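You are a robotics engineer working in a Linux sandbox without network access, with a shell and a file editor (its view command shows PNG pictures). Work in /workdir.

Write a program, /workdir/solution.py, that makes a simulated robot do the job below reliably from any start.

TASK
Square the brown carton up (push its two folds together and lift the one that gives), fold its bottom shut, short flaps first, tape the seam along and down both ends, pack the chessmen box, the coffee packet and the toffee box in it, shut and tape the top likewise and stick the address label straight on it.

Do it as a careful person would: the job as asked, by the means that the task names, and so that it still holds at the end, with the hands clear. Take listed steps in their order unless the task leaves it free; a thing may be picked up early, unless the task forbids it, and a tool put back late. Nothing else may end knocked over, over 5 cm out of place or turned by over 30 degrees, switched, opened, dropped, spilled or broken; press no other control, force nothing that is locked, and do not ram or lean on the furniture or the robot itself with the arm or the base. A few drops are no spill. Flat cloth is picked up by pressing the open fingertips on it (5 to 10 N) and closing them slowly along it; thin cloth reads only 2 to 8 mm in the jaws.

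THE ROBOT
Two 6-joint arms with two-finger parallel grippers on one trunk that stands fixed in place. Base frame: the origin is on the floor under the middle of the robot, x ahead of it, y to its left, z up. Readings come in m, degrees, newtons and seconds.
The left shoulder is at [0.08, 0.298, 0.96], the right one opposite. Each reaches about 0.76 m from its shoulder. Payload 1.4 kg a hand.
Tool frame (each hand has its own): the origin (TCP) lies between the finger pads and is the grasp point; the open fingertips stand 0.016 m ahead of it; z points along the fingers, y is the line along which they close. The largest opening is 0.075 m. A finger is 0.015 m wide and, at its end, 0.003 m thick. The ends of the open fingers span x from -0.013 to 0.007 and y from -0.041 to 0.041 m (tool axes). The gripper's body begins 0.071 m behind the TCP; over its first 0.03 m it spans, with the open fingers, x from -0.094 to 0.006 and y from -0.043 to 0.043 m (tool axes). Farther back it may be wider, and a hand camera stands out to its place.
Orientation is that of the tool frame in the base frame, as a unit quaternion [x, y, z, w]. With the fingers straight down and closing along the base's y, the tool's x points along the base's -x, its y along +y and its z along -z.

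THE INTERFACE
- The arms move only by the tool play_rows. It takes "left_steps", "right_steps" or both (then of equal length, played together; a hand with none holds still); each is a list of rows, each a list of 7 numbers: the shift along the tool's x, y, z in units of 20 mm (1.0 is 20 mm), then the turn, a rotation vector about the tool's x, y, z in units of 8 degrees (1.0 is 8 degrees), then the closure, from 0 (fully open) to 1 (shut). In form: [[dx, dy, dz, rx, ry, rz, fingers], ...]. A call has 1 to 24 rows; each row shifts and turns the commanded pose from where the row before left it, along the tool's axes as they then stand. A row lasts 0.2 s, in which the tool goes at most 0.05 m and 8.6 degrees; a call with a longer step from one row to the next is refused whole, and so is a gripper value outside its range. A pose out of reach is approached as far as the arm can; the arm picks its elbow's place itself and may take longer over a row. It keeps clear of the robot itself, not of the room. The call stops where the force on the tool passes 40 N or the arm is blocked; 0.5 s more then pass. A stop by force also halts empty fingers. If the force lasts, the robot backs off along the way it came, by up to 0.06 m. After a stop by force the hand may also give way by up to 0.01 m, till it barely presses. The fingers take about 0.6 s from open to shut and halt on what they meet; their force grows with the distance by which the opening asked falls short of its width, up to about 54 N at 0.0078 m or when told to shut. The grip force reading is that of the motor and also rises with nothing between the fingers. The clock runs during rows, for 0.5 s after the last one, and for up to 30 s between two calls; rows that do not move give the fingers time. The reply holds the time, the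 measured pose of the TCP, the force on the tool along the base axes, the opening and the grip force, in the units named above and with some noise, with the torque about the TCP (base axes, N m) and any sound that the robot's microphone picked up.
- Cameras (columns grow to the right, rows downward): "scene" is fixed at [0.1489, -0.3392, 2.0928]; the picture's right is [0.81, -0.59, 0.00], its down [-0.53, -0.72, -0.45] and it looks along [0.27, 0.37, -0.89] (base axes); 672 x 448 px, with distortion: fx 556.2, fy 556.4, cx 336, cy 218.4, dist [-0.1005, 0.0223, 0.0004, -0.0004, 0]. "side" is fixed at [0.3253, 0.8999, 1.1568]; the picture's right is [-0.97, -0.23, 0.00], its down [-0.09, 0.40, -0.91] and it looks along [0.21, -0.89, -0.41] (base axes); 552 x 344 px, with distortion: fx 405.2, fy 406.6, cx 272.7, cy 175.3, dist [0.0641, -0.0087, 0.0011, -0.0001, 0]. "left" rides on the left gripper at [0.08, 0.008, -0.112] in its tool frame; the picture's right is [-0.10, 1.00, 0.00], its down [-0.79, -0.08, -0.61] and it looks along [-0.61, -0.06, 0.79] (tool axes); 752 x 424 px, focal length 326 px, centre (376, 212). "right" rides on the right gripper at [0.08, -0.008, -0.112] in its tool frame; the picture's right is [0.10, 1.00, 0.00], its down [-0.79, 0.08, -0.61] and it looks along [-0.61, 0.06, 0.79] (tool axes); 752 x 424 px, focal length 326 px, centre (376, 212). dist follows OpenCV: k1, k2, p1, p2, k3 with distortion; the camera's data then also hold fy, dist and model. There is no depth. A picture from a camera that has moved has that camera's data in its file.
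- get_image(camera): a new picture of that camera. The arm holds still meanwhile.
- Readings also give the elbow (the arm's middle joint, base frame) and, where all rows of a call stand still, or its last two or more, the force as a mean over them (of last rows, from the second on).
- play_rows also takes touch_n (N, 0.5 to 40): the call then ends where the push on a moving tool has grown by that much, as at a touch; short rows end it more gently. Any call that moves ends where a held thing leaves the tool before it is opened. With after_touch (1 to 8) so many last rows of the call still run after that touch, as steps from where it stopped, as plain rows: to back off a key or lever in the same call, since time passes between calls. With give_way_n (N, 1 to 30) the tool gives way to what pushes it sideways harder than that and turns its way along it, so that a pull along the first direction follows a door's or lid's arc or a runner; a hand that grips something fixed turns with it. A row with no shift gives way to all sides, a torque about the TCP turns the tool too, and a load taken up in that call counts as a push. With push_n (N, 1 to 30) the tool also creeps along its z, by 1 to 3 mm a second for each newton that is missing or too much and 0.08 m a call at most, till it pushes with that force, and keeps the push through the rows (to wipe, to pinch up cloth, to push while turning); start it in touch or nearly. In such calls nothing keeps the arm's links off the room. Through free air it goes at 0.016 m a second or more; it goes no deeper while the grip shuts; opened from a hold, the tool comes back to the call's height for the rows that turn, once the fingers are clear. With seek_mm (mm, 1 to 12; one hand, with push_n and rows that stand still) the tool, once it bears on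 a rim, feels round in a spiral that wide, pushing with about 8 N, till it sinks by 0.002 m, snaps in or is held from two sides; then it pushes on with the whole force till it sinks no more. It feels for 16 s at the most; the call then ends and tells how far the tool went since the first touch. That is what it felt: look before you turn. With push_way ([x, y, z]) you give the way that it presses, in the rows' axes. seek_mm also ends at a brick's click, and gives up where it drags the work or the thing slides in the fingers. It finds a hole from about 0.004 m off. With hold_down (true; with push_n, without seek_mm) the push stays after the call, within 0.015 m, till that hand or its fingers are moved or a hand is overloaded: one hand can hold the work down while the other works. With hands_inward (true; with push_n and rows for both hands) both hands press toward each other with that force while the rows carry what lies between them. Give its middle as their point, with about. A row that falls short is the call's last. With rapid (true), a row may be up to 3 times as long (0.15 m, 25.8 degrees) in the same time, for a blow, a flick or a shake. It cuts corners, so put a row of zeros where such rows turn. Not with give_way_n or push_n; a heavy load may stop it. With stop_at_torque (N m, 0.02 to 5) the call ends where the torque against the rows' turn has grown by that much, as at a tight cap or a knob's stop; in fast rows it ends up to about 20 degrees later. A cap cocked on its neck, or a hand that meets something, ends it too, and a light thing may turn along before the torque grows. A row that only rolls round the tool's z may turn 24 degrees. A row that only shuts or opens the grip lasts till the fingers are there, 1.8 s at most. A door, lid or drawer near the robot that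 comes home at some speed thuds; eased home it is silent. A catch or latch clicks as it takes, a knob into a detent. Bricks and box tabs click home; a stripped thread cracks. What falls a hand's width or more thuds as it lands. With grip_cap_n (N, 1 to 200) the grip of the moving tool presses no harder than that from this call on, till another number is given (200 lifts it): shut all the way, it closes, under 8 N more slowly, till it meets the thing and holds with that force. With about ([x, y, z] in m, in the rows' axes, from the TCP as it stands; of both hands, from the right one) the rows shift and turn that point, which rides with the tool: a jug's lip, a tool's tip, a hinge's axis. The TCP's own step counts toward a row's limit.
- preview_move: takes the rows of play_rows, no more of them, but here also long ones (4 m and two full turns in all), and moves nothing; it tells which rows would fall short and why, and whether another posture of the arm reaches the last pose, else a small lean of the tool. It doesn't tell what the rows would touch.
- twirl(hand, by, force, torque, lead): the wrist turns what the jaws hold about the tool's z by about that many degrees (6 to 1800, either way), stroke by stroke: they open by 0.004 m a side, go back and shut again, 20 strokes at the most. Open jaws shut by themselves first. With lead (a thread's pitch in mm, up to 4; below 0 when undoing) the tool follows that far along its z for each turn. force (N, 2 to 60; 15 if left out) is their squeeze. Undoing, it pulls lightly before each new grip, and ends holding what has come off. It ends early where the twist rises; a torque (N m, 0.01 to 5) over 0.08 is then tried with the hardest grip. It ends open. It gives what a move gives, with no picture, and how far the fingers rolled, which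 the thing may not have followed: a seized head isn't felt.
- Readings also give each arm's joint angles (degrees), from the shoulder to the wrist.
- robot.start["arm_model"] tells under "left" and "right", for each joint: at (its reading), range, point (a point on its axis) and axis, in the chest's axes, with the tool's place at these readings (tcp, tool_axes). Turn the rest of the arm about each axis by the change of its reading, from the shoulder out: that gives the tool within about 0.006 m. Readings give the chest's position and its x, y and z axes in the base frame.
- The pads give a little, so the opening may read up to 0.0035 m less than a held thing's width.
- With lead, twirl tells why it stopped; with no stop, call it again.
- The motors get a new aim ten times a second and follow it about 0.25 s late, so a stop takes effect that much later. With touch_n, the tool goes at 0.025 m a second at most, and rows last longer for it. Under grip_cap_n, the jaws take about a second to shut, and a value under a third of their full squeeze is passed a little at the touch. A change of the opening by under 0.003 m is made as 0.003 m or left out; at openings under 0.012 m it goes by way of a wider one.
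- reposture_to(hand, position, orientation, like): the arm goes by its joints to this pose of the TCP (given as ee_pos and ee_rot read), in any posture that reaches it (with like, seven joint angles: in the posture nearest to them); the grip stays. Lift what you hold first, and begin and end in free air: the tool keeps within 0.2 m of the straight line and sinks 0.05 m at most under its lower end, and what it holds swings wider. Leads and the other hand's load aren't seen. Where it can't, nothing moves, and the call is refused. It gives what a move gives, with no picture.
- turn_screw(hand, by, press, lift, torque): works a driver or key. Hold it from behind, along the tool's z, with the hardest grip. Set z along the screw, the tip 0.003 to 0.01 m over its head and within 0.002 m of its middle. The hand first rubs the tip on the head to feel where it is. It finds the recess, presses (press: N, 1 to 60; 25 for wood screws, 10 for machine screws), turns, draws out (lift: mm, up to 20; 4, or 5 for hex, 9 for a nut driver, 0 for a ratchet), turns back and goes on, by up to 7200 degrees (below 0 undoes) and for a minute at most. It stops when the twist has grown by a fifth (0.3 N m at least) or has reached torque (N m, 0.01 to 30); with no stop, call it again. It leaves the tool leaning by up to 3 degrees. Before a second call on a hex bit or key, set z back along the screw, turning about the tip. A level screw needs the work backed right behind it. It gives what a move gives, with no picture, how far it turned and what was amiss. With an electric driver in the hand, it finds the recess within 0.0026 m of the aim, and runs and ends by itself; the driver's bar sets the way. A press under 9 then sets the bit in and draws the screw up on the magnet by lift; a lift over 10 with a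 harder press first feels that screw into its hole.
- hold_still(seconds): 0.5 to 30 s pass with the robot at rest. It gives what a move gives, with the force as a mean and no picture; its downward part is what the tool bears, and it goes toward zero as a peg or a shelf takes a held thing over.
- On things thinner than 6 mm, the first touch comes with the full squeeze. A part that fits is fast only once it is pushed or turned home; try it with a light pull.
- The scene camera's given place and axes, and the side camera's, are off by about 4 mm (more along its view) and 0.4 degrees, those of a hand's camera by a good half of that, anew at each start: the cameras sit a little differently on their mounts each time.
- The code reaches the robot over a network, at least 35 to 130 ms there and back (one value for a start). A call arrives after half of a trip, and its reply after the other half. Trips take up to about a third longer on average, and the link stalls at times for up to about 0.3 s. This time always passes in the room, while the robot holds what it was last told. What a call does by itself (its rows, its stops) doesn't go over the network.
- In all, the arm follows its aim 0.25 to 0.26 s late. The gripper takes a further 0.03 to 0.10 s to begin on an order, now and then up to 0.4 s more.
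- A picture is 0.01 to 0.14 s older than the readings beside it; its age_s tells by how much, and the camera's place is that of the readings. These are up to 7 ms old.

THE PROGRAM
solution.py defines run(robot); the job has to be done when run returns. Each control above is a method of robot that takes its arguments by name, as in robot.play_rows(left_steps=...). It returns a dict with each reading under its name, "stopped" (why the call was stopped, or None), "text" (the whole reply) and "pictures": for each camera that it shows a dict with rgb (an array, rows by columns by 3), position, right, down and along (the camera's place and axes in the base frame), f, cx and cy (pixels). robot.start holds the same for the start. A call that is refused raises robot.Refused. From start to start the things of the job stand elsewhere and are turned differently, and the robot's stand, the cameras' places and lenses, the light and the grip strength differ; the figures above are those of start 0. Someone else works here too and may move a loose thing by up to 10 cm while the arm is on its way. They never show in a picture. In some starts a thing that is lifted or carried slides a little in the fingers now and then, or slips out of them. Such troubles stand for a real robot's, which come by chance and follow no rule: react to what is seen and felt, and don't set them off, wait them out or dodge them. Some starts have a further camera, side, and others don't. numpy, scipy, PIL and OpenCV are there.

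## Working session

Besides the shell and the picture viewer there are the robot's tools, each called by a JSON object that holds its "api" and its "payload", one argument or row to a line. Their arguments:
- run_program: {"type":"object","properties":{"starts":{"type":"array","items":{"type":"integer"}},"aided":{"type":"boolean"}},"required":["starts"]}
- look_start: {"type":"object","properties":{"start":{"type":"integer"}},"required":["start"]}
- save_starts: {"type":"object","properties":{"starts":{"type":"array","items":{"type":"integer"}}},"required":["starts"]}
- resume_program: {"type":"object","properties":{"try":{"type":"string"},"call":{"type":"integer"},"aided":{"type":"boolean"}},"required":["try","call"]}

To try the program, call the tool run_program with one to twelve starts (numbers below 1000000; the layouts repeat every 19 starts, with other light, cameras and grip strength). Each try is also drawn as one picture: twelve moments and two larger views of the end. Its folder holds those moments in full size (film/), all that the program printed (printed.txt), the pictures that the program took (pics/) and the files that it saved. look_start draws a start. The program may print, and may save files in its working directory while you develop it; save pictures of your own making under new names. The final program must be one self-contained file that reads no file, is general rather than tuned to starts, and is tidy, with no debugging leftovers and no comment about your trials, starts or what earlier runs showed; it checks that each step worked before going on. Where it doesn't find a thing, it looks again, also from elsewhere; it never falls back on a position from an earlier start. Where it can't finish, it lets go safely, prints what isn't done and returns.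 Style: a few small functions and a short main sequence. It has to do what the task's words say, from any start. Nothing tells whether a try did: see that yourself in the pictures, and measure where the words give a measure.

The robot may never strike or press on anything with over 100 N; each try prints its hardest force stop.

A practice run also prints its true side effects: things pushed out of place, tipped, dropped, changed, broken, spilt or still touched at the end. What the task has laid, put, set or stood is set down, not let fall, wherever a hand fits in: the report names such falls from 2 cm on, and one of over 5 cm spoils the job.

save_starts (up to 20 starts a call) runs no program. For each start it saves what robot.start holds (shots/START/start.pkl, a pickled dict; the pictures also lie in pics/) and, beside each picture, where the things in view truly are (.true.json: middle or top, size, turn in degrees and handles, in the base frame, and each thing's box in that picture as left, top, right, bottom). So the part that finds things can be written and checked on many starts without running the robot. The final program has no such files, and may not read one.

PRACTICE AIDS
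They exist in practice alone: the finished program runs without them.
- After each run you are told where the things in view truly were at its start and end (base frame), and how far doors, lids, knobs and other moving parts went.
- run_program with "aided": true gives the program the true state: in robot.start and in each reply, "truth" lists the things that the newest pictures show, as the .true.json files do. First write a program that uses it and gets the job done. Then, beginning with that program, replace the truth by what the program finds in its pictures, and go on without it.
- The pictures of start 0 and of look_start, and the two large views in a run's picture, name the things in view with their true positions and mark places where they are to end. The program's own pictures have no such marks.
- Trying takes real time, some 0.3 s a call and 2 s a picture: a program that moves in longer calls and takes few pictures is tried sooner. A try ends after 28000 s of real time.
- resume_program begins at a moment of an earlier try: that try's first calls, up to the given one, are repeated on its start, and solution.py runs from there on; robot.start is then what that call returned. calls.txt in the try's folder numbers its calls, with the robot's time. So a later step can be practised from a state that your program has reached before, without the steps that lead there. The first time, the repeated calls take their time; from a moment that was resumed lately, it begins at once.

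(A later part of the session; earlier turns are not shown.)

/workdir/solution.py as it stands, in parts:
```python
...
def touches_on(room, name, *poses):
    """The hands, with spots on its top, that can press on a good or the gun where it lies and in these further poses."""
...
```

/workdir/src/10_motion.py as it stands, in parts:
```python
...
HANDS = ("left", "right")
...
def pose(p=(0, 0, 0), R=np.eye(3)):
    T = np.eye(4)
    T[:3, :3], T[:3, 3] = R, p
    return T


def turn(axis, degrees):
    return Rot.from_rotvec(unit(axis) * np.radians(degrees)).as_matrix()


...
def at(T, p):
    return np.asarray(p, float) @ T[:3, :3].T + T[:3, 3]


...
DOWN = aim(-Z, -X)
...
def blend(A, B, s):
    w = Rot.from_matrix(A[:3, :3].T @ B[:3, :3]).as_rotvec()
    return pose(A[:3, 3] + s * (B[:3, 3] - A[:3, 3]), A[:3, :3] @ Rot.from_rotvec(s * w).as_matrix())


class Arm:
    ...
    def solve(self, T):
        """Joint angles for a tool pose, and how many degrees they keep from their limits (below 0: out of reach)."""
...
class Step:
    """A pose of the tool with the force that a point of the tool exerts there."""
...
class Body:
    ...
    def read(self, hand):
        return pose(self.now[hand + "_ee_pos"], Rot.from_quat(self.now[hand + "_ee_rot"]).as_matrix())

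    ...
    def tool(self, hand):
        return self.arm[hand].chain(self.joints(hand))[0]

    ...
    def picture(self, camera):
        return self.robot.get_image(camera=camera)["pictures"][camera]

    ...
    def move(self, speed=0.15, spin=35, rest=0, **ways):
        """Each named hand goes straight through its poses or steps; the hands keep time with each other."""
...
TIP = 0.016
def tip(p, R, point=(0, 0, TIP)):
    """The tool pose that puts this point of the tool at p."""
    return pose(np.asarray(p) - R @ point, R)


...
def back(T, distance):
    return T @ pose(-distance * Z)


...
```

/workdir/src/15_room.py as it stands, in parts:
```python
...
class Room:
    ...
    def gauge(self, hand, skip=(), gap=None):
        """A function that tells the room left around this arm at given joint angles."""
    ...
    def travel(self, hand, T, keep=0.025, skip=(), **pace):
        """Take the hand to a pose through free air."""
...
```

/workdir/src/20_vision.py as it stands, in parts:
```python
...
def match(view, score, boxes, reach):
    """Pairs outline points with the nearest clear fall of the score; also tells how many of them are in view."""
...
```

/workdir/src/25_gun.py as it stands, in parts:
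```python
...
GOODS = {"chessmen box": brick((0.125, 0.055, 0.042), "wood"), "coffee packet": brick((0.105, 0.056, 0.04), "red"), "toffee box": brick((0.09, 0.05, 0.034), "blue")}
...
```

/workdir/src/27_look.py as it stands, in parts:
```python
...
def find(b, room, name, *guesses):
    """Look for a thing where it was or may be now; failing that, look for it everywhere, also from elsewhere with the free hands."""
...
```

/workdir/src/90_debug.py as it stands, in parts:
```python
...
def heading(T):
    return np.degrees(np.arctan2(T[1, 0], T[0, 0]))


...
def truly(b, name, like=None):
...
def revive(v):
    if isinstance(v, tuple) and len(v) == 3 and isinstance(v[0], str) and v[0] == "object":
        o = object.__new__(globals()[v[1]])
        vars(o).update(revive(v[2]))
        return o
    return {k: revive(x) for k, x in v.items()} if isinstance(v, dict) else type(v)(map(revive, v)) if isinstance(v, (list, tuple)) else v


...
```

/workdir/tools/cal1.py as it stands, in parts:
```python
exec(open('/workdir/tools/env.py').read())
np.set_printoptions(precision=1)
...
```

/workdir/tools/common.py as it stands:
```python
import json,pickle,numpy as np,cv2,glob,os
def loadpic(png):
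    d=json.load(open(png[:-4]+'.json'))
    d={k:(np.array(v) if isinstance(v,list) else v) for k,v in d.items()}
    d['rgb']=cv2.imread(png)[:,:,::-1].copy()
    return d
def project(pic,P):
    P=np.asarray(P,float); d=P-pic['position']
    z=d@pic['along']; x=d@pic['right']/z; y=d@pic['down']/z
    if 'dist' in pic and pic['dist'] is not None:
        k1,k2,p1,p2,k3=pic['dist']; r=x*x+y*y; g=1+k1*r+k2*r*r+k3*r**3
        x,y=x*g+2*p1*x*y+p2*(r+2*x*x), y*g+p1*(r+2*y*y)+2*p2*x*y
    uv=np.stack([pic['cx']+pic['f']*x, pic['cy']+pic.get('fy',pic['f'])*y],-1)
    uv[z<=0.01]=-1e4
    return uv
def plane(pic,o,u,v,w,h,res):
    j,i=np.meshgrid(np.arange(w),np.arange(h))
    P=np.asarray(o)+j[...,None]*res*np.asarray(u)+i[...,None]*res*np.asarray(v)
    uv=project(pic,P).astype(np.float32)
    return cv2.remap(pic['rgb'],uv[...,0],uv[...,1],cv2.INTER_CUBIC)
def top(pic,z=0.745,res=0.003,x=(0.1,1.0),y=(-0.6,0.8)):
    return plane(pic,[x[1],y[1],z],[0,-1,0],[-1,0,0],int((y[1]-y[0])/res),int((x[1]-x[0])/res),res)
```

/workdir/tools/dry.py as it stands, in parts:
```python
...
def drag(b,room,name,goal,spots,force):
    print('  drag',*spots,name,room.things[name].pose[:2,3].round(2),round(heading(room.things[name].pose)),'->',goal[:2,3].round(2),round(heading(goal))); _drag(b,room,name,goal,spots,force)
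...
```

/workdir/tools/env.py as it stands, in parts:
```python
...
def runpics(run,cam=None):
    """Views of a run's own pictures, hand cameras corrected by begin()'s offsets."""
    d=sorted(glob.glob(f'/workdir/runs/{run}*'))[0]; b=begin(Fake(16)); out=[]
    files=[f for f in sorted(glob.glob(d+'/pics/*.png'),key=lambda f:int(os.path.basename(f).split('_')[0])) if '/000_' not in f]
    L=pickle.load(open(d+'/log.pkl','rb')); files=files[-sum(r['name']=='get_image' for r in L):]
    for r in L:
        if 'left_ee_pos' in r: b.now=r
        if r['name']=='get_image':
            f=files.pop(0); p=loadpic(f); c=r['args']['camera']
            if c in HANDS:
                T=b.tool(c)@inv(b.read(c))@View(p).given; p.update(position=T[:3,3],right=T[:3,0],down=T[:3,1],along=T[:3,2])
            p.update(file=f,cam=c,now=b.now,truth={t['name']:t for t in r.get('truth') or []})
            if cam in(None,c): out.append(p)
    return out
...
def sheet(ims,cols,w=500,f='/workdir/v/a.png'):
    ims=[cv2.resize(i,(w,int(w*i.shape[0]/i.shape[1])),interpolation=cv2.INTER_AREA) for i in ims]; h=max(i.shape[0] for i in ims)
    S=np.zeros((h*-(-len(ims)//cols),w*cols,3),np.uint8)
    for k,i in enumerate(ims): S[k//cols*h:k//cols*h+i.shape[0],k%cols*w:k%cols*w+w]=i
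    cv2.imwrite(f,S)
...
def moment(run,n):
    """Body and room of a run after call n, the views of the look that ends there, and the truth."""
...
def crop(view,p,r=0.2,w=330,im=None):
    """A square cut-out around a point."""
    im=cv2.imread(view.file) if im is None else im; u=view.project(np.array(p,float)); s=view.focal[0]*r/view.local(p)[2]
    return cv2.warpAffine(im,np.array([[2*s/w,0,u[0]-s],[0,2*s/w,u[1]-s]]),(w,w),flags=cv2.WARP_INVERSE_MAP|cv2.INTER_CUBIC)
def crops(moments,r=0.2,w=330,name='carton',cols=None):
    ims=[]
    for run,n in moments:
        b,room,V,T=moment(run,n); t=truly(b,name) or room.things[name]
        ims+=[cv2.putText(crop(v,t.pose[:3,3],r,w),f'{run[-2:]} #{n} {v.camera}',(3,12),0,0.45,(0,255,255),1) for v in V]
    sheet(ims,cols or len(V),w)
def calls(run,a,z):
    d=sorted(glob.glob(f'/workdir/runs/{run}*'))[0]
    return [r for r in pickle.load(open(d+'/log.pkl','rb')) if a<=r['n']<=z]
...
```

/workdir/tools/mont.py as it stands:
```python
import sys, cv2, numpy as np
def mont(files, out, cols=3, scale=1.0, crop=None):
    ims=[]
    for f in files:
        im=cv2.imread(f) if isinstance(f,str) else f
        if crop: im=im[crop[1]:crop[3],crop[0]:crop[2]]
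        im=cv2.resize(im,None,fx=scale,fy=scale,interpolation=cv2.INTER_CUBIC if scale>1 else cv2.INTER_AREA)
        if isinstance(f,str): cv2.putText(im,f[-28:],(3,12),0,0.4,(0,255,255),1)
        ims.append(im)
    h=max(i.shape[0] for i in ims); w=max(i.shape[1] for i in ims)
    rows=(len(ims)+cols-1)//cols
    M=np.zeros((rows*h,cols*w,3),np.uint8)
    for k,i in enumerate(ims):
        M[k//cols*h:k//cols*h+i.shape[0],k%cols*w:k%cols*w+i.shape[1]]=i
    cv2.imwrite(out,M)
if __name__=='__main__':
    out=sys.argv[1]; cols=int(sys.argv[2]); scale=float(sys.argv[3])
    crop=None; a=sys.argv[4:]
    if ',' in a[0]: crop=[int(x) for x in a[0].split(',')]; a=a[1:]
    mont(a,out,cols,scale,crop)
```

```bash
cd /workdir && cat > /tmp/h2.py <<'E'
import pickle,glob,numpy as np
tot=0
for f in sorted(glob.glob('/workdir/runs/0[6789][0-9]_*/log.pkl')):
    run=f.split('/')[-2]
    try: L=pickle.load(open(f,'rb'))
    except Exception: continue
    if not L: continue
    full=L[0]['n']<3 and len(L)>450
    tot+=full
    for i,r in enumerate(L):
        s=r.get('stopped') or ''
        if 'left the tool' in s:
            h='left' if 'left hand' in s else 'right'
            prev=[x for x in L[:i] if h+'_opening' in x]
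            if not prev: continue
            o=prev[-1][h+'_opening']
            if o<0.015: continue
            name='red tape gun' if o<0.03 else None
            after=None
            for x in L[i:i+40]:
                for t in x.get('truth') or []:
                    if name and t['name']==name and after is None and x['n']>r['n']: after=(t['centre'],t['yaw'],t.get('tilt'))
            print(run,'full' if full else '',r['n'],h,round(o*1000),np.round(r[h+'_ee_pos'],2),after)
print(tot)
E
python3 /tmp/h2.py
```

```text
070_start16  245 right 48 [0.36 0.02 0.9 ] None
081_start64 full 658 left 22 [ 0.19 -0.16  0.83] ([0.408, 0.568, 0.769], -32.0, 0)
081_start67 full 489 left 57 [0.38 0.28 0.85] None
081_start68 full 267 right 29 [ 0.46 -0.    0.96] ([0.466, 0.626, 0.769], -30.0, 0)
081_start71 full 454 left 61 [0.38 0.25 0.85] None
081_start72 full 250 left 22 [0.5  0.48 0.9 ] ([0.506, 0.501, 0.769], -37.0, 0)
084_start89  252 left 22 [0.36 0.51 0.94] ([0.432, 0.513, 0.769], -37.0, 0)
085_start76 full 418 left 63 [0.41 0.23 0.8 ] None
085_start86 full 113 left 49 [ 0.61 -0.03  0.81] None
085_start89 full 107 right 58 [0.44 0.01 0.81] None
085_start89 full 293 left 22 [0.33 0.52 0.92] ([0.363, 0.517, 0.769], -12.0, 0)
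088_start109 full 393 left 55 [ 0.44 -0.01  0.81] None
089_start117  244 left 22 [0.47 0.52 0.89] ([0.611, 0.451, 0.769], -111.0, 0)
089_start118 full 347 right 55 [ 0.47 -0.08  0.8 ] None
089_start129 full 481 right 59 [ 0.69 -0.14  0.81] None
089_start130 full 246 left 22 [0.49 0.52 0.82] ([0.543, 0.526, 0.769], -39.0, 0)
091_start138 full 106 right 49 [ 0.53 -0.13  0.83] None
091_start138 full 581 left 22 [0.33 0.14 1.16] ([0.216, 0.028, 0.767], 83.0, 176)
091_start141 full 359 right 55 [ 0.69 -0.15  0.88] None
091_start150 full 374 left 55 [0.38 0.06 0.8 ] None
61
```

```bash
cd /workdir && grep -n "dragged\|== \|Trouble" runs/091_start144/printed.txt | cut -c1-220 | sed -n '1,40p'; grep -n "dragged" runs/091_start144/printed.txt | tail -5 | cut -c1-220
```

```text
1:== 0 find the things #0 t=0 cpu=1
4:== 1 plan the work #74 t=190 cpu=32
8:== 2 lay the carton ready #74 t=190 cpu=35
13: dragged #100 [0.45  0.198 0.746] yaw=-89.1 z=-0.00 a=2 un=[0 0 0 0] ov=[0 0 0 0] | l [-3  0 -3] 1d F=[8 2 3] o=0.0 | r [ 2 -3 -1] 1d F=[5 2 5] o=0.0 
15:== 3 square the carton #108 t=252 cpu=45
26:== 4 stand it up #138 t=315 cpu=48
32:== 5 shut and tape the bottom #158 t=342 cpu=50
63:== 6 lay the carton on its side #248 t=531 cpu=55
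66: dragged #258 [0.45  0.098 0.865] yaw=44.2 z=1.00 a=87 un=[ 0  0 12  0] ov=[90 90 90 90] | l [-3  0 -3] 0d F=[5 3 7] o=0.0 | r [ 1 -3 -2] 0d F=[ 2 -2  7] o=0.0 
73:== 7 stand it on its bottom #280 t=581 cpu=60
80:== 8 pack the chessmen box #302 t=609 cpu=61
86: dragged #328 [0.431 0.23  0.793] yaw=43.8 z=1.00 a=93 un=[90 90 90 90] ov=[4 0 0 0] | r [-19  -2 -33] 7d F=[ 3  2 -4] o=0.0 
87: dragged #339 [0.431 0.23  0.793] yaw=43.8 z=1.00 a=93 un=[90 90 90 90] ov=[4 0 0 0] | r [-22   0 -30] 7d F=[ 4  3 -2] o=0.0 
88: dragged #350 [0.431 0.23  0.793] yaw=43.8 z=1.00 a=93 un=[90 90 90 90] ov=[4 0 0 0] | r [-19  -1 -33] 7d F=[ 6  3 -4] o=0.0 
89: dragged #361 [0.431 0.23  0.793] yaw=43.8 z=1.00 a=93 un=[90 90 90 90] ov=[4 0 0 0] | r [-16  -2 -28] 7d F=[ 4  3 -4] o=0.0 
90: dragged #372 [0.431 0.23  0.793] yaw=43.8 z=1.00 a=93 un=[90 90 90 90] ov=[4 0 0 0] | r [-15  -1 -28] 7d F=[ 5  3 -4] o=0.0 
91: dragged #383 [0.431 0.23  0.793] yaw=43.8 z=1.00 a=93 un=[90 90 90 90] ov=[4 0 0 0] | r [-22  -1 -30] 7d F=[ 5  3 -1] o=0.0 
92: dragged #394 [0.431 0.23  0.793] yaw=43.8 z=1.00 a=93 un=[90 90 90 90] ov=[4 0 0 0] | r [-22  -2 -31] 7d F=[ 3  2 -2] o=0.0 
93: dragged #405 [0.431 0.23  0.793] yaw=43.8 z=1.00 a=93 un=[90 90 90 90] ov=[4 0 0 0] | r [-22  -2 -31] 7d F=[ 4  3 -3] o=0.0 
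94:Trouble: the chessmen box doesn't stay where it is put
98: dragged #420 [0.431 0.23  0.793] yaw=43.8 z=1.00 a=93 un=[90 90 90 90] ov=[4 0 0 0] | r [-25  -1 -33] 8d F=[ 6  3 -2] o=0.0 
100: dragged #431 [0.431 0.23  0.793] yaw=43.8 z=1.00 a=93 un=[90 90 90 90] ov=[4 0 0 0] | r [-26  -4 -35] 8d F=[ 4  2 -3] o=0.0 
102: dragged #442 [0.431 0.23  0.793] yaw=43.8 z=1.00 a=93 un=[90 90 90 90] ov=[4 0 0 0] | r [-26  -3 -34] 8d F=[-2 -2  2] o=0.0 
104: dragged #453 [0.431 0.23  0.793] yaw=43.8 z=1.00 a=93 un=[90 90 90 90] ov=[4 0 0 0] | r [-26  -2 -34] 8d F=[ 6  4 -3] o=0.0 
106: dragged #464 [0.431 0.23  0.793] yaw=43.8 z=1.00 a=93 un=[90 90 90 90] ov=[4 0 0 0] | r [-26  -3 -33] 8d F=[ 6  4 -3] o=0.0 
108: dragged #475 [0.431 0.23  0.793] yaw=43.8 z=1.00 a=93 un=[90 90 90 90] ov=[4 0 0 0] | r [-27  -1 -34] 8d F=[ 6  4 -4] o=0.0 
110: dragged #486 [0.431 0.23  0.793] yaw=43.8 z=1.00 a=93 un=[90 90 90 90] ov=[4 0 0 0] | r [-27  -1 -33] 8d F=[0 0 0] o=0.0 
112: dragged #497 [0.431 0.23  0.793] yaw=43.8 z=1.00 a=93 un=[90 90 90 90] ov=[4 0 0 0] | r [-26  -1 -34] 8d F=[ 4  2 -2] o=0.0 
113:Trouble: the chessmen box doesn't stay where it is put
117: dragged #512 [0.431 0.23  0.793] yaw=43.8 z=1.00 a=93 un=[90 90 90 90] ov=[4 0 0 0] | r [-27  -1 -34] 8d F=[ 5  3 -2] o=0.0 
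119: dragged #523 [0.431 0.23  0.793] yaw=43.8 z=1.00 a=93 un=[90 90 90 90] ov=[4 0 0 0] | r [-27   1 -34] 8d F=[-4 -4  2] o=0.0 
121: dragged #534 [0.431 0.23  0.793] yaw=43.8 z=1.00 a=93 un=[90 90 90 90] ov=[4 0 0 0] | r [-28   0 -35] 8d F=[ 5  4 -4] o=0.0 
123: dragged #545 [0.431 0.23  0.793] yaw=43.8 z=1.00 a=93 un=[90 90 90 90] ov=[4 0 0 0] | r [-27   1 -34] 8d F=[ 3  3 -2] o=0.0 
125: dragged #556 [0.431 0.23  0.793] yaw=43.8 z=1.00 a=93 un=[90 90 90 90] ov=[4 0 0 0] | r [-27   2 -35] 8d F=[ 4  2 -3] o=0.0 
127: dragged #567 [0.431 0.23  0.793] yaw=43.8 z=1.00 a=93 un=[90 90 90 90] ov=[4 0 0 0] | r [-27   2 -36] 8d F=[ 2  1 -2] o=0.0 
129: dragged #578 [0.431 0.23  0.793] yaw=43.8 z=1.00 a=93 un=[90 90 90 90] ov=[4 0 0 0] | r [-28   2 -35] 8d F=[ 4  2 -2] o=0.0 
131: dragged #589 [0.431 0.23  0.793] yaw=43.8 z=1.00 a=93 un=[90 90 90 90] ov=[4 0 0 0] | r [-27   3 -36] 8d F=[ 4  2 -1] o=0.0 
132:Trouble: the chessmen box doesn't stay where it is put
136: dragged #604 [0.431 0.23  0.793] yaw=43.8 z=1.00 a=93 un=[90 90 90 90] ov=[4 0 0 0] | r [-28   3 -35] 9d F=[ 5  2 -4] o=0.0 
137: dragged #615 [0.431 0.23  0.793] yaw=43.8 z=1.00 a=93 un=[90 90 90 90] ov=[4 0 0 0] | r [-25   4 -32] 8d F=[ 5  4 -4] o=0.0 
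172: dragged #821 [0.431 0.23  0.793] yaw=43.8 z=1.00 a=93 un=[90 90 90 90] ov=[4 0 0 0] | r [-29  -3 -38] 9d F=[ 6  2 -4] o=0.0 
174: dragged #832 [0.431 0.23  0.793] yaw=43.8 z=1.00 a=93 un=[90 90 90 90] ov=[4 0 0 0] | r [-26   1 -38] 8d F=[-3 -3  0] o=0.0 
175: dragged #843 [0.431 0.23  0.793] yaw=43.8 z=1.00 a=93 un=[90 90 90 90] ov=[4 0 0 0] | r [-27  -2 -38] 9d F=[ 4  1 -2] o=0.0 
177: dragged #854 [0.431 0.23  0.793] yaw=43.8 z=1.00 a=93 un=[90 90 90 90] ov=[4 0 0 0] | r [-27  -2 -38] 9d F=[ 6  2 -3] o=0.0 
178: dragged #865 [0.431 0.23  0.793] yaw=43.8 z=1.00 a=93 un=[90 90 90 90] ov=[4 0 0 0] | r [ 1  5 -2] 0d F=[6 2 6] o=0.0 
```

```bash
cd /workdir && cat > /tmp/g.py <<'E'
exec(open('/workdir/tools/env.py').read())
np.set_printoptions(precision=3,suppress=True,linewidth=200)
for r in calls('091_start144',312,345):
    g=[ (t['centre'],t['yaw'],t.get('tilt')) for t in r.get('truth') or [] if 'chess' in t['name']]
    if r['name']!='get_image': print(r['n'],r['name'],r.get('right_ee_pos'),r.get('right_joint angles'),r.get('right_ft_force'),(r.get('stopped') or '')[:50],g)
b,room,V,T=moment('091_start144',327)
print({k:(t.pose[:3,3].round(3),round(heading(t.pose))) for k,t in room.things.items()})
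print('tool',b.tool('right').round(3), at(b.tool('right'),TIP*Z), b.arm['right'].solve(b.goal['right'].T))
b2,room2,_,_=moment('091_start144',328)
print(at(b2.goal['right'].T,TIP*Z),at(b2.tool('right'),TIP*Z))
ims=[]
for v in V: ims.append(cv2.putText(crop(v,np.array([0.76,-0.11,0.78]),0.2,450),f'{v.camera}',(3,12),0,0.45,(0,255,255),1))
sheet(ims,3,450)
E
python3 /tmp/g.py | cut -c1-330
```

```text
313 play_rows [0.4689, 0.0169, 0.9064] [36.6, 25.1, 0.0, 103.2, 1.6, 85.2, -4.2] [-3.4, -4.1, 0.7]  [([0.776, -0.11, 0.761], -76.0, 0)]
314 play_rows [0.4709, 0.0168, 0.9072] [36.5, 25.3, 0.0, 102.8, 1.7, 85.3, -4.3] [-3.2, -2.5, 0.2]  [([0.776, -0.11, 0.761], -76.0, 0)]
315 play_rows [0.4532, 0.1478, 0.9086] [50.3, 41.5, 0.0, 76.5, 11.7, 96.7, 3.9] [-4.8, -7.0, -0.1]  [([0.776, -0.11, 0.761], -76.0, 0)]
316 play_rows [0.4532, 0.1476, 0.9089] [50.3, 41.5, 0.0, 76.5, 11.7, 96.8, 3.8] [1.0, 0.9, 0.9]  [([0.776, -0.11, 0.761], -76.0, 0)]
317 play_rows [0.4177, 0.1184, 0.9433] [51.2, 29.4, 0.0, 88.0, 12.6, 97.1, 5.3] [-1.3, -2.9, -3.3]  [([0.776, -0.11, 0.761], -76.0, 0)]
321 play_rows [0.3123, -0.2096, 1.0735] [11.1, -17.8, 0.0, 101.5, 70.9, 62.7, -68.6] [1.3, -0.8, 1.5]  [([0.776, -0.11, 0.761], -76.0, 0)]
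322 play_rows [0.3119, -0.2098, 1.0738] [11.1, -17.9, 0.0, 101.6, 70.9, 62.7, -68.5] [-1.6, 0.5, -0.9]  [([0.776, -0.11, 0.761], -76.0, 0)]
323 play_rows [0.7323, -0.1196, 0.7964] [19.8, 72.0, 0.0, 61.5, -13.8, 94.8, -86.0] [-5.8, -1.6, 1.9]  [([0.776, -0.11, 0.761], -76.0, 0)]
327 play_rows [0.568, -0.0411, 0.7505] [35.8, 58.5, 0.0, 98.5, -28.5, 106.2, -77.1] [5.1, 2.7, -4.0]  [([0.767, -0.106, 0.761], -74.0, 0)]
328 play_rows [0.5594, -0.0374, 0.7513] [36.9, 57.8, 0.0, 100.3, -29.9, 107.1, -76.8] [3.2, 1.9, -3.5]  [([0.767, -0.106, 0.761], -74.0, 0)]
329 play_rows [0.552, -0.041, 0.7941] [38.0, 51.7, 0.0, 107.3, -36.9, 110.8, -76.9] [2.6, 1.5, -1.8]  [([0.767, -0.106, 0.761], -74.0, 0)]
333 play_rows [0.3122, -0.2104, 1.0723] [11.1, -17.8, 0.0, 101.8, 70.8, 62.9, -68.9] [0.5, 0.6, -1.4]  [([0.767, -0.106, 0.761], -74.0, 0)]
334 play_rows [0.3109, -0.2106, 1.0725] [11.0, -17.8, 0.0, 101.7, 71.2, 62.7, -68.9] [-0.1, 0.5, -1.1]  [([0.767, -0.106, 0.761], -74.0, 0)]
335 play_rows [0.7323, -0.1405, 0.8048] [17.7, 71.6, 0.0, 51.6, 6.8, 92.9, -86.6] [-5.2, -2.4, 1.5]  [([0.767, -0.106, 0.761], -74.0, 0)]
339 play_rows [0.5747, -0.0359, 0.7576] [35.0, 57.5, 0.0, 88.3, -8.0, 103.3, -74.7] [4.4, 2.6, -2.2]  [([0.762, -0.102, 0.761], -75.0, 0)]
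340 play_rows [0.5733, -0.0417, 0.8029] [35.6, 50.5, 0.0, 95.4, -14.0, 106.7, -75.5] [3.4, 1.2, -1.8]  [([0.762, -0.102, 0.761], -75.0, 0)]
344 play_rows [0.3132, -0.2104, 1.0734] [11.0, -17.8, 0.0, 101.5, 70.8, 62.7, -68.8] [2.1, 0.1, 1.4]  [([0.762, -0.102, 0.761], -75.0, 0)]
345 play_rows [0.313, -0.21, 1.0733] [11.0, -17.6, 0.0, 101.4, 70.9, 62.6, -68.8] [-1.0, 0.1, -1.0]  [([0.762, -0.102, 0.761], -75.0, 0)]
{'carton': (array([0.433, 0.235, 0.794]), 44), 'table': (array([0., 0., 0.]), 0), 'leaflet': (array([0.813, 0.229, 0.74 ]), 0), 'gun': (array([0.382, 0.664, 0.769]), -33), 'label': (array([ 0.457, -0.151,  0.815]), 0), 'feeder': (array([ 0.457, -0.151,  0.815]), 0), 'chessmen box': (array([ 0.594, -0.026,  0.761]), -77), 'coffee
tool [[ 0.287 -0.556  0.78   0.57 ]
 [-0.958 -0.166  0.235 -0.036]
 [-0.001 -0.815 -0.58   0.754]
 [ 0.     0.     0.     1.   ]] [ 0.583 -0.032  0.745] (array([ 19.489,  72.023,  62.317, -15.792,  94.01 , -87.981]), np.float64(31.687668566916926))
[ 0.593 -0.026  0.779] [ 0.574 -0.028  0.746]Traceback (most recent call last):
  File "/tmp/g.py", line 13, in <module>
    sheet(ims,3,450)
    ~~~~~^^^^^^^^^^^
  File "<string>", line 60, in sheet
ValueError: max() iterable argument is empty
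```

View /workdir/v/a.png

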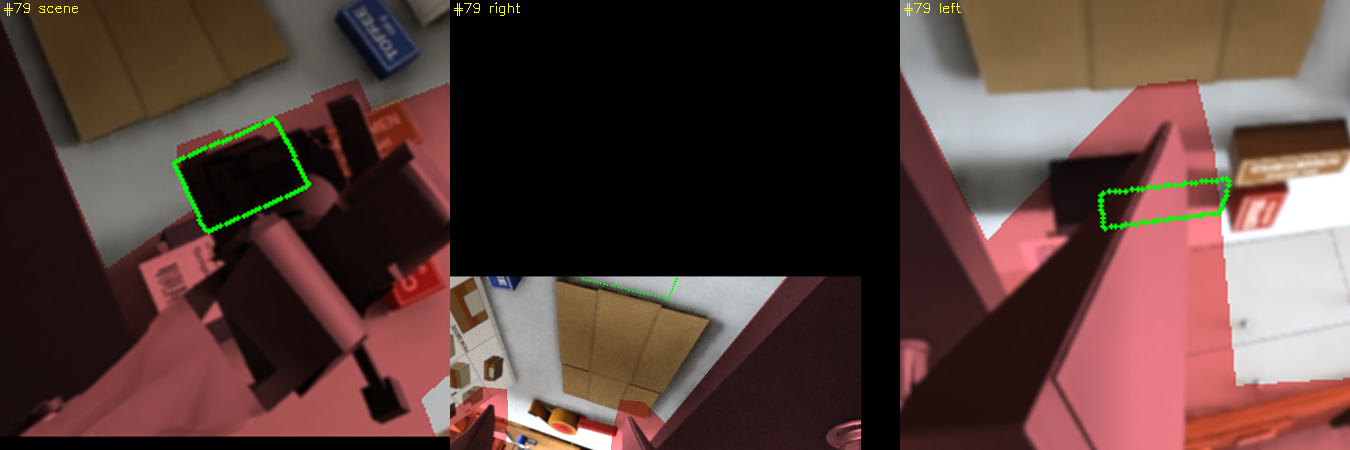

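```bash
cd /workdir && cat > /tmp/g.py <<'E'
exec(open('/workdir/tools/env.py').read())
import re
np.set_printoptions(precision=2,suppress=True,linewidth=200)
for f in sorted(glob.glob('/workdir/runs/0[89][0-9]_*/printed.txt')):
    run=f.split('/')[-2]
    if run<'085': continue
    ns=[int(m[1]) for l in open(f) if (m:=re.match(r' dragged #(\d+)',l))]
    if not ns: continue
    d=os.path.dirname(f); S=pickle.load(open(d+'/states.pkl','rb')); L={r['n']:r for r in pickle.load(open(d+'/log.pkl','rb'))}
    def truth(n,name):
        for k in range(n,0,-1):
            for t in (L.get(k,{}).get('truth') or []):
                if t['name']==name: return np.array(t['centre'])
    cnt=0
    for n in ns:
        k=n
        while k-1 in L and L[k-1]['name']=='play_rows': k-=1
        if k-2 not in S: continue
        A=revive(pickle.loads(S[k-2])); B=revive(pickle.loads(S[n]))
        for name in GOODS:
            if name in A['room']['things'] and name in B['room']['things']:
                a,z=A['room']['things'][name].pose,B['room']['things'][name].pose
                if np.linalg.norm((a-z)[:2,3])>0.018:
                    cnt+=1
                    if cnt>5 and n!=ns[-1]: continue
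                    h=[h for h in HANDS if B['body']['goal'][h].wrench.any()][0]
                    R=B['body']['goal'][h].T[:3,:3]; p0,p1=truth(k-1,name),truth(n+5,name)
                    print(run[:3],run[9:],n,name[:4],h[0],'from',a[:2,3],'yaw',round(heading(a)),'want',((z-a)[:2,3]*1000).round().astype(int),'got',((p1-p0)[:2]*1000).round().astype(int),'tilt',round(np.degrees(np.arccos(-R[2,2]))),'az',round(np.degrees(np.arctan2(R[1,2],R[0,2]))),'yz',R[2,1].round(1))
E
python3 /tmp/g.py | cut -c1-200
```

```text
085 68 104 toff l from [0.75 0.07] yaw -11 want [-20   0] got [-11  -1] tilt 52 az -30 yz 0.8
085 68 401 ches r from [ 0.78 -0.1 ] yaw -77 want [-180  100] got [-34  21] tilt 62 az 15 yz -0.9
085 68 414 ches r from [ 0.74 -0.08] yaw -76 want [-140   80] got [-24  12] tilt 62 az 0 yz -0.9
085 68 427 ches r from [ 0.72 -0.07] yaw -81 want [-120   80] got [-108   78] tilt 40 az 30 yz -0.6
085 68 440 ches l from [0.61 0.01] yaw -91 want [-20   0] got [-1  0] tilt 25 az -45 yz 0.4
085 68 625 toff r from [0.74 0.07] yaw -9 want [-100   20] got [-96  24] tilt 62 az 45 yz -0.9
085 84 469 toff l from [0.67 0.07] yaw -87 want [-80   0] got [-76  -5] tilt 40 az -45 yz -0.6
085 88 392 coff r from [ 0.7  -0.19] yaw -100 want [-80   0] got [-77   2] tilt 40 az 30 yz 0.6
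085 88 515 toff r from [ 0.7  -0.08] yaw -9 want [-80   0] got [-78   3] tilt 40 az 30 yz 0.6
088 103 473 toff l from [0.67 0.06] yaw -86 want [-80  20] got [-77  14] tilt 40 az -45 yz -0.6
088 106 344 ches r from [ 0.77 -0.1 ] yaw -77 want [-180   80] got [-24  12] tilt 62 az 15 yz -0.9
088 106 357 ches r from [ 0.75 -0.09] yaw -72 want [-160   60] got [-13   6] tilt 52 az 15 yz -0.8
088 106 370 ches r from [ 0.74 -0.09] yaw -68 want [-120   80] got [-17  15] tilt 52 az 30 yz -0.8
088 106 383 ches r from [ 0.72 -0.07] yaw -66 want [-100   60] got [-10   9] tilt 52 az 30 yz -0.8
088 106 396 ches r from [ 0.71 -0.07] yaw -64 want [-100   40] got [-88  42] tilt 40 az 30 yz -0.6
088 106 525 toff l from [0.75 0.07] yaw -8 want [-120  -40] got [-115  -38] tilt 52 az -15 yz 0.8
088 107 393 coff r from [ 0.7  -0.19] yaw 79 want [-60   0] got [-55   3] tilt 40 az 30 yz 0.6
088 107 460 toff r from [ 0.7  -0.08] yaw -12 want [-60   0] got [-55   1] tilt 40 az 30 yz -0.6
088 113 383 coff r from [ 0.68 -0.07] yaw -96 want [-100   60] got [-94  63] tilt 40 az 45 yz 0.6
089 129 468 coff r from [ 0.73 -0.14] yaw -35 want [-40 -20] got [-35 -13] tilt 40 az 30 yz 0.6
089 132 365 coff r from [ 0.68 -0.07] yaw -97 want [-80  60] got [-70  60] tilt 40 az 45 yz 0.6
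091 141 450 toff l from [0.67 0.07] yaw -87 want [-80  20] got [-77  12] tilt 40 az -45 yz -0.6
091 143 336 ches l from [0.65 0.11] yaw -94 want [-40  40] got [-35  31] tilt 25 az -30 yz -0.4
091 144 328 ches r from [ 0.77 -0.11] yaw -77 want [-180   80] got [-9  4] tilt 62 az 15 yz -0.9
091 144 339 ches r from [ 0.77 -0.1 ] yaw -76 want [-160  100] got [-5  4] tilt 52 az 15 yz -0.8
091 144 350 ches r from [ 0.76 -0.1 ] yaw -75 want [-160   80] got [-6  3] tilt 62 az 15 yz -0.9
091 144 361 ches r from [ 0.75 -0.1 ] yaw -75 want [-160   60] got [-3  1] tilt 62 az 0 yz -0.9
091 144 372 ches r from [ 0.75 -0.1 ] yaw -74 want [-160   60] got [-6  2] tilt 62 az 0 yz -0.9
091 144 865 ches r from [ 0.7  -0.04] yaw -65 want [-80   0] got [-53   9] tilt 40 az 30 yz -0.6
091 145 370 coff r from [ 0.7  -0.19] yaw 80 want [-80  20] got [-73  21] tilt 40 az 15 yz -0.6
```

```bash
cd /workdir && cat tools/res.py tools/mk.sh exp/noside.py tools/sub.py tools/brief.sh; grep -n "drag(" src/*.py
```

```text
"""res.py TRY:K[:LAST] ... [extra.py]: solution that resumes at step K of whichever of these tries it is started in. K may be cCALL,STEP."""
import sys,pickle,glob,subprocess
out=[]; extra=[a for a in sys.argv[1:] if a.endswith('.py')]
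for a in sys.argv[1:]:
    if a in extra: continue
    t,k,*last=a.split(':'); d=glob.glob(f'/workdir/runs/{t}')[0]
    if k[0]=='c':
        n,k=(k[1:].split(',')+['0'])[:2]; st=pickle.loads(pickle.load(open(d+'/states.pkl','rb'))[int(n)]); st['k']=int(k)
    else: st=pickle.load(open(f'{d}/state{k}.pkl','rb'))
    r=[r for r in pickle.load(open(d+'/log.pkl','rb')) if r['n']<=st['n'] and 'left_ee_pos' in r][-1]
    out.append((r['time'],pickle.dumps(st),int(last[0]) if last else 99)); print(t,'call',st['n'],r['time'])
open('/tmp/state.py','w').write(f'\nSTATES={out!r}\n')
subprocess.run(['/workdir/tools/mk.sh','/tmp/state.py',*extra])
#!/bin/bash
cd /workdir; cat src/*.py "$@" > solution.py; python3 -m py_compile solution.py


_run = run


def run(robot):
    robot.start["pictures"].pop("side", None)
    _run(robot)
def sub(p,*pairs):
    p='/workdir/'+p; s=open(p).read()
    for a,b in zip(pairs[::2],pairs[1::2]):
        assert a in s,(p,a); s=s.replace(a,b)
    open(p,'w').write(s)
#!/bin/bash
# brief.sh RUNPREFIX [context lines] : steps and troubles only
for d in /workdir/runs/$1*; do echo "#### $(basename $d)"; grep -v "roller #" $d/printed.txt | sed 's/  */ /g; s/ (the readings are.*//; s/the force on the tool passed its limit/force/; s/ z=[-0-9.]*//; s/un=\[0 0 0 0\] //; s/un=\[90 90 90 90\] //' | grep -B${2:-0} -E "^Trouble|^ at |^Not done|^[A-Za-z]*Error|label off|hangs" --no-group-separator | cut -c1-170 | uniq -c | sed 's/^ *1 //' | head -${3:-40}; grep "^==" $d/printed.txt | tail -1; done
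src/30_hand.py:85:def drag(b, room, name, goal, spots, force):
src/35_square.py:117:        drag(b, room, "carton", T, dict(left=(-0.13, 0.006, 0), right=(0.13, 0.006, 0)), 5)
src/40_handle.py:42:    drag(b, room, "carton", goal, {hand: at(inv(carton.pose), top + y * Y) for hand, y in sides.items()}, force)
src/55_goods.py:65:            drag(b, room, name, T, dict(touches[:1]), 5 if name in GOODS else 10)
```

```bash
cd /workdir && cat > exp/f1.py <<'E'


def test(b, room):
    name = "chessmen box"
    for force in (10, 14, 14):
        good = room.things[name]
        if good.pose[0, 3] < 0.66:
            break
        T = pose((-0.12, 0.06, 0)) @ good.pose
        touches = touches_on(room, name, *[blend(good.pose, T, s) for s in (0.25, 0.5, 0.75, 1)])
        print("force", force, touches[:1])
        drag(b, room, name, T, dict(touches[:1]), force)
        print("now", room.things[name].pose[:3, 3], heading(room.things[name].pose))
E
python3 tools/res.py 091_start144:c322,8 exp/f1.py
```

```text
091_start144 call 322 632.3
```

{"api": "resume_program", "payload": {
  "try": "091_start144",
  "call": 322,
  "aided": true
}}

```text
start 144: the program ran to its end; ended at 662 s after 18 calls; force stops 1, the hardest at 77 N; side effects: parcel table is still touched; picture: runs/092_start144/film.png
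truly, at the start (base frame, m): brown carton middle [0.525, 0.29, 0.742], turned -90.0 degrees; chessmen box middle [0.776, -0.11, 0.761], turned -76.0 degrees; brown carton inside top [0.48, 0.29, 0.818], turned -90.0 degrees; coffee packet middle [0.633, -0.195, 0.76], turned -89.0 degrees; toffee box middle [0.748, 0.07, 0.757], turned -9.0 degrees; address label middle [0.455, -0.155, 0.815], turned -90.0 degrees; brown carton front bottom flap middle [0.436, 0.29, 0.742], turned to 0.0 degrees (shut 90.0, open 0.0); brown carton left bottom flap middle [0.44, 0.325, 0.748], turned to 0.0 degrees (shut 90.0, open 0.0); brown carton back bottom flap middle [0.436, 0.14, 0.751], turned to 0.0 degrees (shut 90.0, open 0.0); brown carton right bottom flap middle [0.44, 0.105, 0.744], turned to -0.0 degrees (shut 90.0, open 0.0); brown carton left wall middle [0.525, 0.325, 0.748], turned to 2.0 degrees (shut 90.0, open 0.0); brown carton back wall middle [0.525, 0.14, 0.751], turned to 178.0 degrees (shut 90.0, open 0.0); brown carton right wall middle [0.525, 0.105, 0.744], turned to 2.0 degrees (shut 90.0, open 0.0); brown carton left top flap middle [0.61, 0.325, 0.748], turned to 0.0 degrees (shut 90.0, open 0.0); brown carton front top flap middle [0.614, 0.29, 0.742], turned to 0.0 degrees (shut 90.0, open 0.0); brown carton back top flap middle [0.614, 0.14, 0.751], turned to 0.0 degrees (shut 90.0, open 0.0)
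truly, at the end (base frame, m): brown carton middle [0.486, 0.177, 0.792], turned -136.0 degrees; chessmen box middle [0.774, -0.109, 0.761], turned -77.0 degrees; brown carton inside top [0.433, 0.232, 0.748], turned -136.0 degrees; coffee packet middle [0.566, -0.172, 0.76], turned -89.0 degrees; toffee box middle [0.748, 0.07, 0.757], turned -9.0 degrees; address label middle [0.452, -0.154, 0.815], turned -88.0 degrees; brown carton back top flap middle [0.375, 0.283, 0.881], turned to 0.3 degrees (shut 90.0, open 0.0); label feeder middle [0.478, -0.154, 0.777], turned -88.0 degrees; brown carton right top flap middle [0.35, 0.152, 0.877], turned to 0.0 degrees (shut 90.0, open 0.0); brown carton back wall middle [0.375, 0.283, 0.792], turned to 92.6 degrees (shut 90.0, open 0.0); brown carton left top flap middle [0.511, 0.307, 0.877], turned to 0.3 degrees (shut 90.0, open 0.0); brown carton front top flap middle [0.484, 0.179, 0.881], turned to 4.1 degrees (shut 90.0, open 0.0); brown carton right wall middle [0.35, 0.153, 0.792], turned to 87.4 degrees (shut 90.0, open 0.0); brown carton left wall middle [0.511, 0.307, 0.792], turned to 87.4 degrees (shut 90.0, open 0.0); brown carton back bottom flap middle [0.402, 0.255, 0.742], turned to 90.2 degrees (shut 90.0, open 0.0); brown carton right bottom flap middle [0.377, 0.18, 0.746], turned to 89.9 degrees (shut 90.0, open 0.0)
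truly, parts that move: brown carton front bottom flap turns from 90 (shut) to 0 (open) degrees: 0 at the start, -0.9 to 90.4 on the way, 90.2 at the end; brown carton left bottom flap turns from 90 (shut) to 0 (open) degrees: 0 at the start, 0 to 146.3 on the way, 89.9 at the end; brown carton back bottom flap turns from 90 (shut) to 0 (open) degrees: 0 at the start, -11.5 to 90.3 on the way, 90.2 at the end; brown carton right bottom flap turns from 90 (shut) to 0 (open) degrees: -0 at the start, -0 to 97.4 on the way, 89.9 at the end; brown carton left wall turns from 90 (shut) to 0 (open) degrees: 2 at the start, 2 to 135 on the way, 87.4 at the end; brown carton back wall turns from 90 (shut) to 0 (open) degrees: 178 at the start, 45 to 178 on the way, 92.6 at the end; brown carton right wall turns from 90 (shut) to 0 (open) degrees: 2 at the start, 2 to 135 on the way, 87.4 at the end; brown carton left top flap turns from 90 (shut) to 0 (open) degrees: 0 at the start, 0 to 3 on the way, 0.3 at the end
```

```bash
cd /workdir && head -30 runs/092_start144/printed.txt | cut -c1-220; cat > /tmp/g.py <<'E'
exec(open('/workdir/tools/env.py').read())
for r in calls('092_start144',0,999):
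    g=[ (t['centre'],t['yaw'],t.get('tilt')) for t in r.get('truth') or [] if 'chess' in t['name']]
    if r['name']!='get_image': print(r['n'],r['name'],r.get('right_ee_pos'),r.get('right_ft_force'),(r.get('stopped') or '')[:50],g)
E
python3 /tmp/g.py | cut -c1-330
```

```text
force 10 [('right', array([0.025, 0.   , 0.021]))]
 dragged #328 [0.431 0.23  0.793] yaw=43.8 z=1.00 a=93 un=[90 90 90 90] ov=[4 0 0 0] | r [-19  -3 -30] 7d F=[16 -2  5] o=0.0 
now [ 0.7729 -0.1035  0.761 ] -78.07140376882151
force 14 [('right', array([0.   , 0.   , 0.021]))]
   stop: stopped in row 14 (right hand): the force on the tool passed its limit
Traceback (most recent call last):
  File "solution.py", line 2199, in run
    test(b, room)
  File "solution.py", line 2220, in test
    drag(b, room, name, T, dict(touches[:1]), force)
  File "solution.py", line 1055, in drag
    b.move(**{h: [w[0], Step(w[0], -force * Z)] + [Step(B, force * (0.5 * unit((B - A)[:3, 3] + 1e-4 * Z) - Z)) for A, B in zip(w, w[1:])]
  File "solution.py", line 247, in move
    self.play({h: t + t[-1:] * rest for h, t in tracks.items()})
  File "solution.py", line 233, in play
    raise Trouble(why or "a thing has slipped from the fingers")
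<run_path>.Trouble: stopped in row 14 (right hand): the force on the tool passed its limit at 77 N (the readings are from after the stop); the command


                                                                                                                                                                                                                            
323 play_rows [0.7416, -0.1343, 0.8065] [3.0, 0.2, 1.0]  [([0.776, -0.11, 0.761], -76.0, 0)]
324 play_rows [0.7416, -0.1341, 0.8063] [-1.7, -0.1, 1.3]  [([0.776, -0.11, 0.761], -76.0, 0)]
328 play_rows [0.6264, -0.0773, 0.7577] [15.8, -1.9, 5.2]  [([0.775, -0.109, 0.761], -77.0, 0)]
329 play_rows [0.6209, -0.0746, 0.8028] [7.1, 1.7, -3.3]  [([0.775, -0.109, 0.761], -77.0, 0)]
333 play_rows [0.3111, -0.2105, 1.0722] [-1.3, 2.5, -1.5]  [([0.775, -0.109, 0.761], -77.0, 0)]
334 play_rows [0.3111, -0.2105, 1.0722] [-0.3, 1.7, 0.5]  [([0.775, -0.109, 0.761], -77.0, 0)]
335 play_rows [0.3104, -0.2104, 1.0725] [0.4, 0.3, 1.0]  [([0.775, -0.109, 0.761], -77.0, 0)]
336 play_rows [0.7377, -0.1267, 0.8043] [-8.7, -1.9, 1.0]  [([0.775, -0.109, 0.761], -77.0, 0)]
340 play_rows [0.6996, -0.0863, 0.7468] [-2.1, -6.5, 4.4] stopped in row 14 (right hand): the force on the t [([0.774, -0.109, 0.761], -77.0, 0)]
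```

```bash
cd /workdir && cat > exp/f1.py <<'E'


def test(b, room):
    name = "chessmen box"
    def say(tag):
        t = truly(b, name)
        print(tag, (at(b.tool("right"), TIP * Z) * 1000).round(), "box", t and (t.pose[:3, 3] * 1000).round(), t and t.tilt, b.force("right"), round(np.degrees(np.arccos(-b.tool("right")[2, 2]))))
    for tilt, facing, azimuth, force in ((62, -1, 15, 5), (52, 1, 15, 5), (52, -1, 15, 5), (46, -1, 15, 5), (46, 1, 15, 5)):
        good = room.things[name]
        p = at(good.pose, good.size[2] / 2 * Z)
        R = turn(Z, azimuth) @ turn(Y, -tilt) @ turn(Z, 90 * facing) @ DOWN
        way = [tip(p + s * np.array([-0.01, 0, 0]), R, (0, -0.003 * facing, TIP)) for s in range(3)]
        print("----", tilt, facing, R[2, 1].round(1), [round(b.arm["right"].solve(T)[1]) for T in way])
        if b.arm["right"].solve(way[0])[1] < 1:
            continue
        b.closure["right"] = 1
        try:
            room.travel("right", back(way[0], 0.03), keep=0.02, rest=1)
        except Trouble as e:
            print(e)
            continue
        b.move(right=way[0], speed=0.06); say("at")
        b.move(right=Step(way[0], -force * Z), speed=0.06); say("press")
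        b.picture("right"); b.picture("scene")
        for w in way[1:]:
            b.move(right=Step(w, force * (-0.5 * X - Z)), speed=0.06); say("pull")
        b.move(right=[way[-1], back(way[-1], 0.03)], speed=0.08)
        find(b, room, name)
E
python3 tools/res.py 091_start144:c322,8 exp/f1.py
```

```text
091_start144 call 322 632.3
```

{"api": "resume_program", "payload": {
  "try": "091_start144",
  "call": 322,
  "aided": true
}}

```text
start 144: the program ran to its end; ended at 644 s after 11 calls; force stops 0; side effects: none; picture: runs/093_start144/film.png
truly, at the start (base frame, m): brown carton middle [0.525, 0.29, 0.742], turned -90.0 degrees; chessmen box middle [0.776, -0.11, 0.761], turned -76.0 degrees; brown carton inside top [0.48, 0.29, 0.818], turned -90.0 degrees; coffee packet middle [0.633, -0.195, 0.76], turned -89.0 degrees; toffee box middle [0.748, 0.07, 0.757], turned -9.0 degrees; address label middle [0.455, -0.155, 0.815], turned -90.0 degrees; brown carton front bottom flap middle [0.436, 0.29, 0.742], turned to 0.0 degrees (shut 90.0, open 0.0); brown carton left bottom flap middle [0.44, 0.325, 0.748], turned to 0.0 degrees (shut 90.0, open 0.0); brown carton back bottom flap middle [0.436, 0.14, 0.751], turned to 0.0 degrees (shut 90.0, open 0.0); brown carton right bottom flap middle [0.44, 0.105, 0.744], turned to -0.0 degrees (shut 90.0, open 0.0); brown carton left wall middle [0.525, 0.325, 0.748], turned to 2.0 degrees (shut 90.0, open 0.0); brown carton back wall middle [0.525, 0.14, 0.751], turned to 178.0 degrees (shut 90.0, open 0.0); brown carton right wall middle [0.525, 0.105, 0.744], turned to 2.0 degrees (shut 90.0, open 0.0); brown carton left top flap middle [0.61, 0.325, 0.748], turned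 to 0.0 degrees (shut 90.0, open 0.0); brown carton front top flap middle [0.614, 0.29, 0.742], turned to 0.0 degrees (shut 90.0, open 0.0); brown carton back top flap middle [0.614, 0.14, 0.751], turned to 0.0 degrees (shut 90.0, open 0.0)
truly, at the end (base frame, m): brown carton middle [0.486, 0.177, 0.792], turned -136.0 degrees; chessmen box middle [0.775, -0.11, 0.761], turned -77.0 degrees; brown carton inside top [0.433, 0.232, 0.748], turned -136.0 degrees; coffee packet middle [0.633, -0.195, 0.76], turned -89.0 degrees; toffee box middle [0.748, 0.07, 0.757], turned -9.0 degrees; address label middle [0.455, -0.155, 0.815], turned -90.0 degrees; brown carton back top flap middle [0.375, 0.283, 0.881], turned to 0.3 degrees (shut 90.0, open 0.0); label feeder middle [0.481, -0.155, 0.777], turned -90.0 degrees; brown carton right top flap middle [0.35, 0.152, 0.877], turned to 0.0 degrees (shut 90.0, open 0.0); brown carton back wall middle [0.375, 0.283, 0.792], turned to 92.6 degrees (shut 90.0, open 0.0); brown carton left top flap middle [0.511, 0.307, 0.877], turned to 0.3 degrees (shut 90.0, open 0.0); brown carton front top flap middle [0.484, 0.179, 0.881], turned to 4.1 degrees (shut 90.0, open 0.0); brown carton right wall middle [0.35, 0.153, 0.792], turned to 87.4 degrees (shut 90.0, open 0.0); brown carton left wall middle [0.511, 0.307, 0.792], turned to 87.4 degrees (shut 90.0, open 0.0); brown carton back bottom flap middle [0.402, 0.255, 0.742], turned to 90.2 degrees (shut 90.0, open 0.0); brown carton right bottom flap middle [0.377, 0.18, 0.746], turned to 89.9 degrees (shut 90.0, open 0.0)
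truly, parts that move: brown carton front bottom flap turns from 90 (shut) to 0 (open) degrees: 0 at the start, 0 to 0 on the way, 0 at the end; brown carton left bottom flap turns from 90 (shut) to 0 (open) degrees: 0 at the start, 0 to 89.9 on the way, 89.9 at the end; brown carton back bottom flap turns from 90 (shut) to 0 (open) degrees: 0 at the start, 0 to 90.2 on the way, 90.2 at the end; brown carton right bottom flap turns from 90 (shut) to 0 (open) degrees: -0 at the start, -0 to 89.9 on the way, 89.9 at the end; brown carton left wall turns from 90 (shut) to 0 (open) degrees: 2 at the start, 2 to 87.4 on the way, 87.4 at the end; brown carton back wall turns from 90 (shut) to 0 (open) degrees: 178 at the start, 92.6 to 178 on the way, 92.6 at the end; brown carton right wall turns from 90 (shut) to 0 (open) degrees: 2 at the start, 2 to 87.4 on the way, 87.4 at the end; brown carton left top flap turns from 90 (shut) to 0 (open) degrees: 0 at the start, 0 to 0.3 on the way, 0.3 at the end
```

```bash
cd /workdir && head -50 runs/093_start144/printed.txt | cut -c1-160
```

```text
---- 62 -1 0.9 [18, 28, 28]
at [ 773. -106.  781.] box [ 776. -110.  761.] 0 [-11.9  -2.5   3.5] 62
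press [ 772. -107.  777.] box [ 776. -110.  761.] 0 [-9.  -1.9  8.8] 62
pull [ 763. -105.  778.] box [ 775. -110.  761.] 0 [8.1 0.5 3.7] 62
pull [ 753. -105.  778.] box [ 775. -110.  761.] 0 [6.5 0.7 4.4] 62
---- 52 1 -0.8 [-6, 4, 15]
---- 52 -1 0.8 [-7, 5, 16]
---- 46 -1 0.7 [-27, -15, -4]
---- 46 1 -0.7 [-27, -15, -4]
                                                                                                                                                                
```

```bash
cd /workdir && cat > exp/f1.py <<'E'


def test(b, room):
    name = "chessmen box"
    def say(tag):
        t = truly(b, name)
        print(tag, (at(b.tool("right"), TIP * Z) * 1000).round(), "box", t and (t.pose[:3, 3] * 1000).round(), t and t.tilt, b.force("right"), round(np.degrees(np.arccos(-b.tool("right")[2, 2]))))
    for tilt, roll, azimuth, force in ((57, 0, 15, 5), (57, -30, 15, 5), (52, -60, 15, 5), (52, 0, 15, 5)):
        good = room.things[name]
        p = at(good.pose, good.size[2] / 2 * Z)
        R = turn(Z, azimuth) @ turn(Y, -tilt) @ turn(Z, roll) @ DOWN
        way = [tip(p + s * np.array([-0.012, 0, 0]), R, (0.006, 0, TIP)) for s in range(3)]
        g = room.gauge("right", ("fingers", name), 0)
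        print("----", tilt, roll, [(round(m), round(g(q) * 1000)) for q, m in map(b.arm["right"].solve, way)])
        if b.arm["right"].solve(way[0])[1] < 1:
            continue
        b.closure["right"] = 1
        try:
            room.travel("right", back(way[0], 0.03), keep=0.02, rest=1)
        except Trouble as e:
            print(e)
            continue
        b.move(right=way[0], speed=0.06); say("at")
        b.move(right=Step(way[0], -force * Z), speed=0.06); say("press")
        for w in way[1:]:
            b.move(right=Step(w, force * (-0.5 * X - Z)), speed=0.06); say("pull")
        b.move(right=[way[-1], back(way[-1], 0.03)], speed=0.08)
        find(b, room, name)
E
python3 tools/res.py 091_start144:c322,8 exp/f1.py
```

```text
091_start144 call 322 632.3
```

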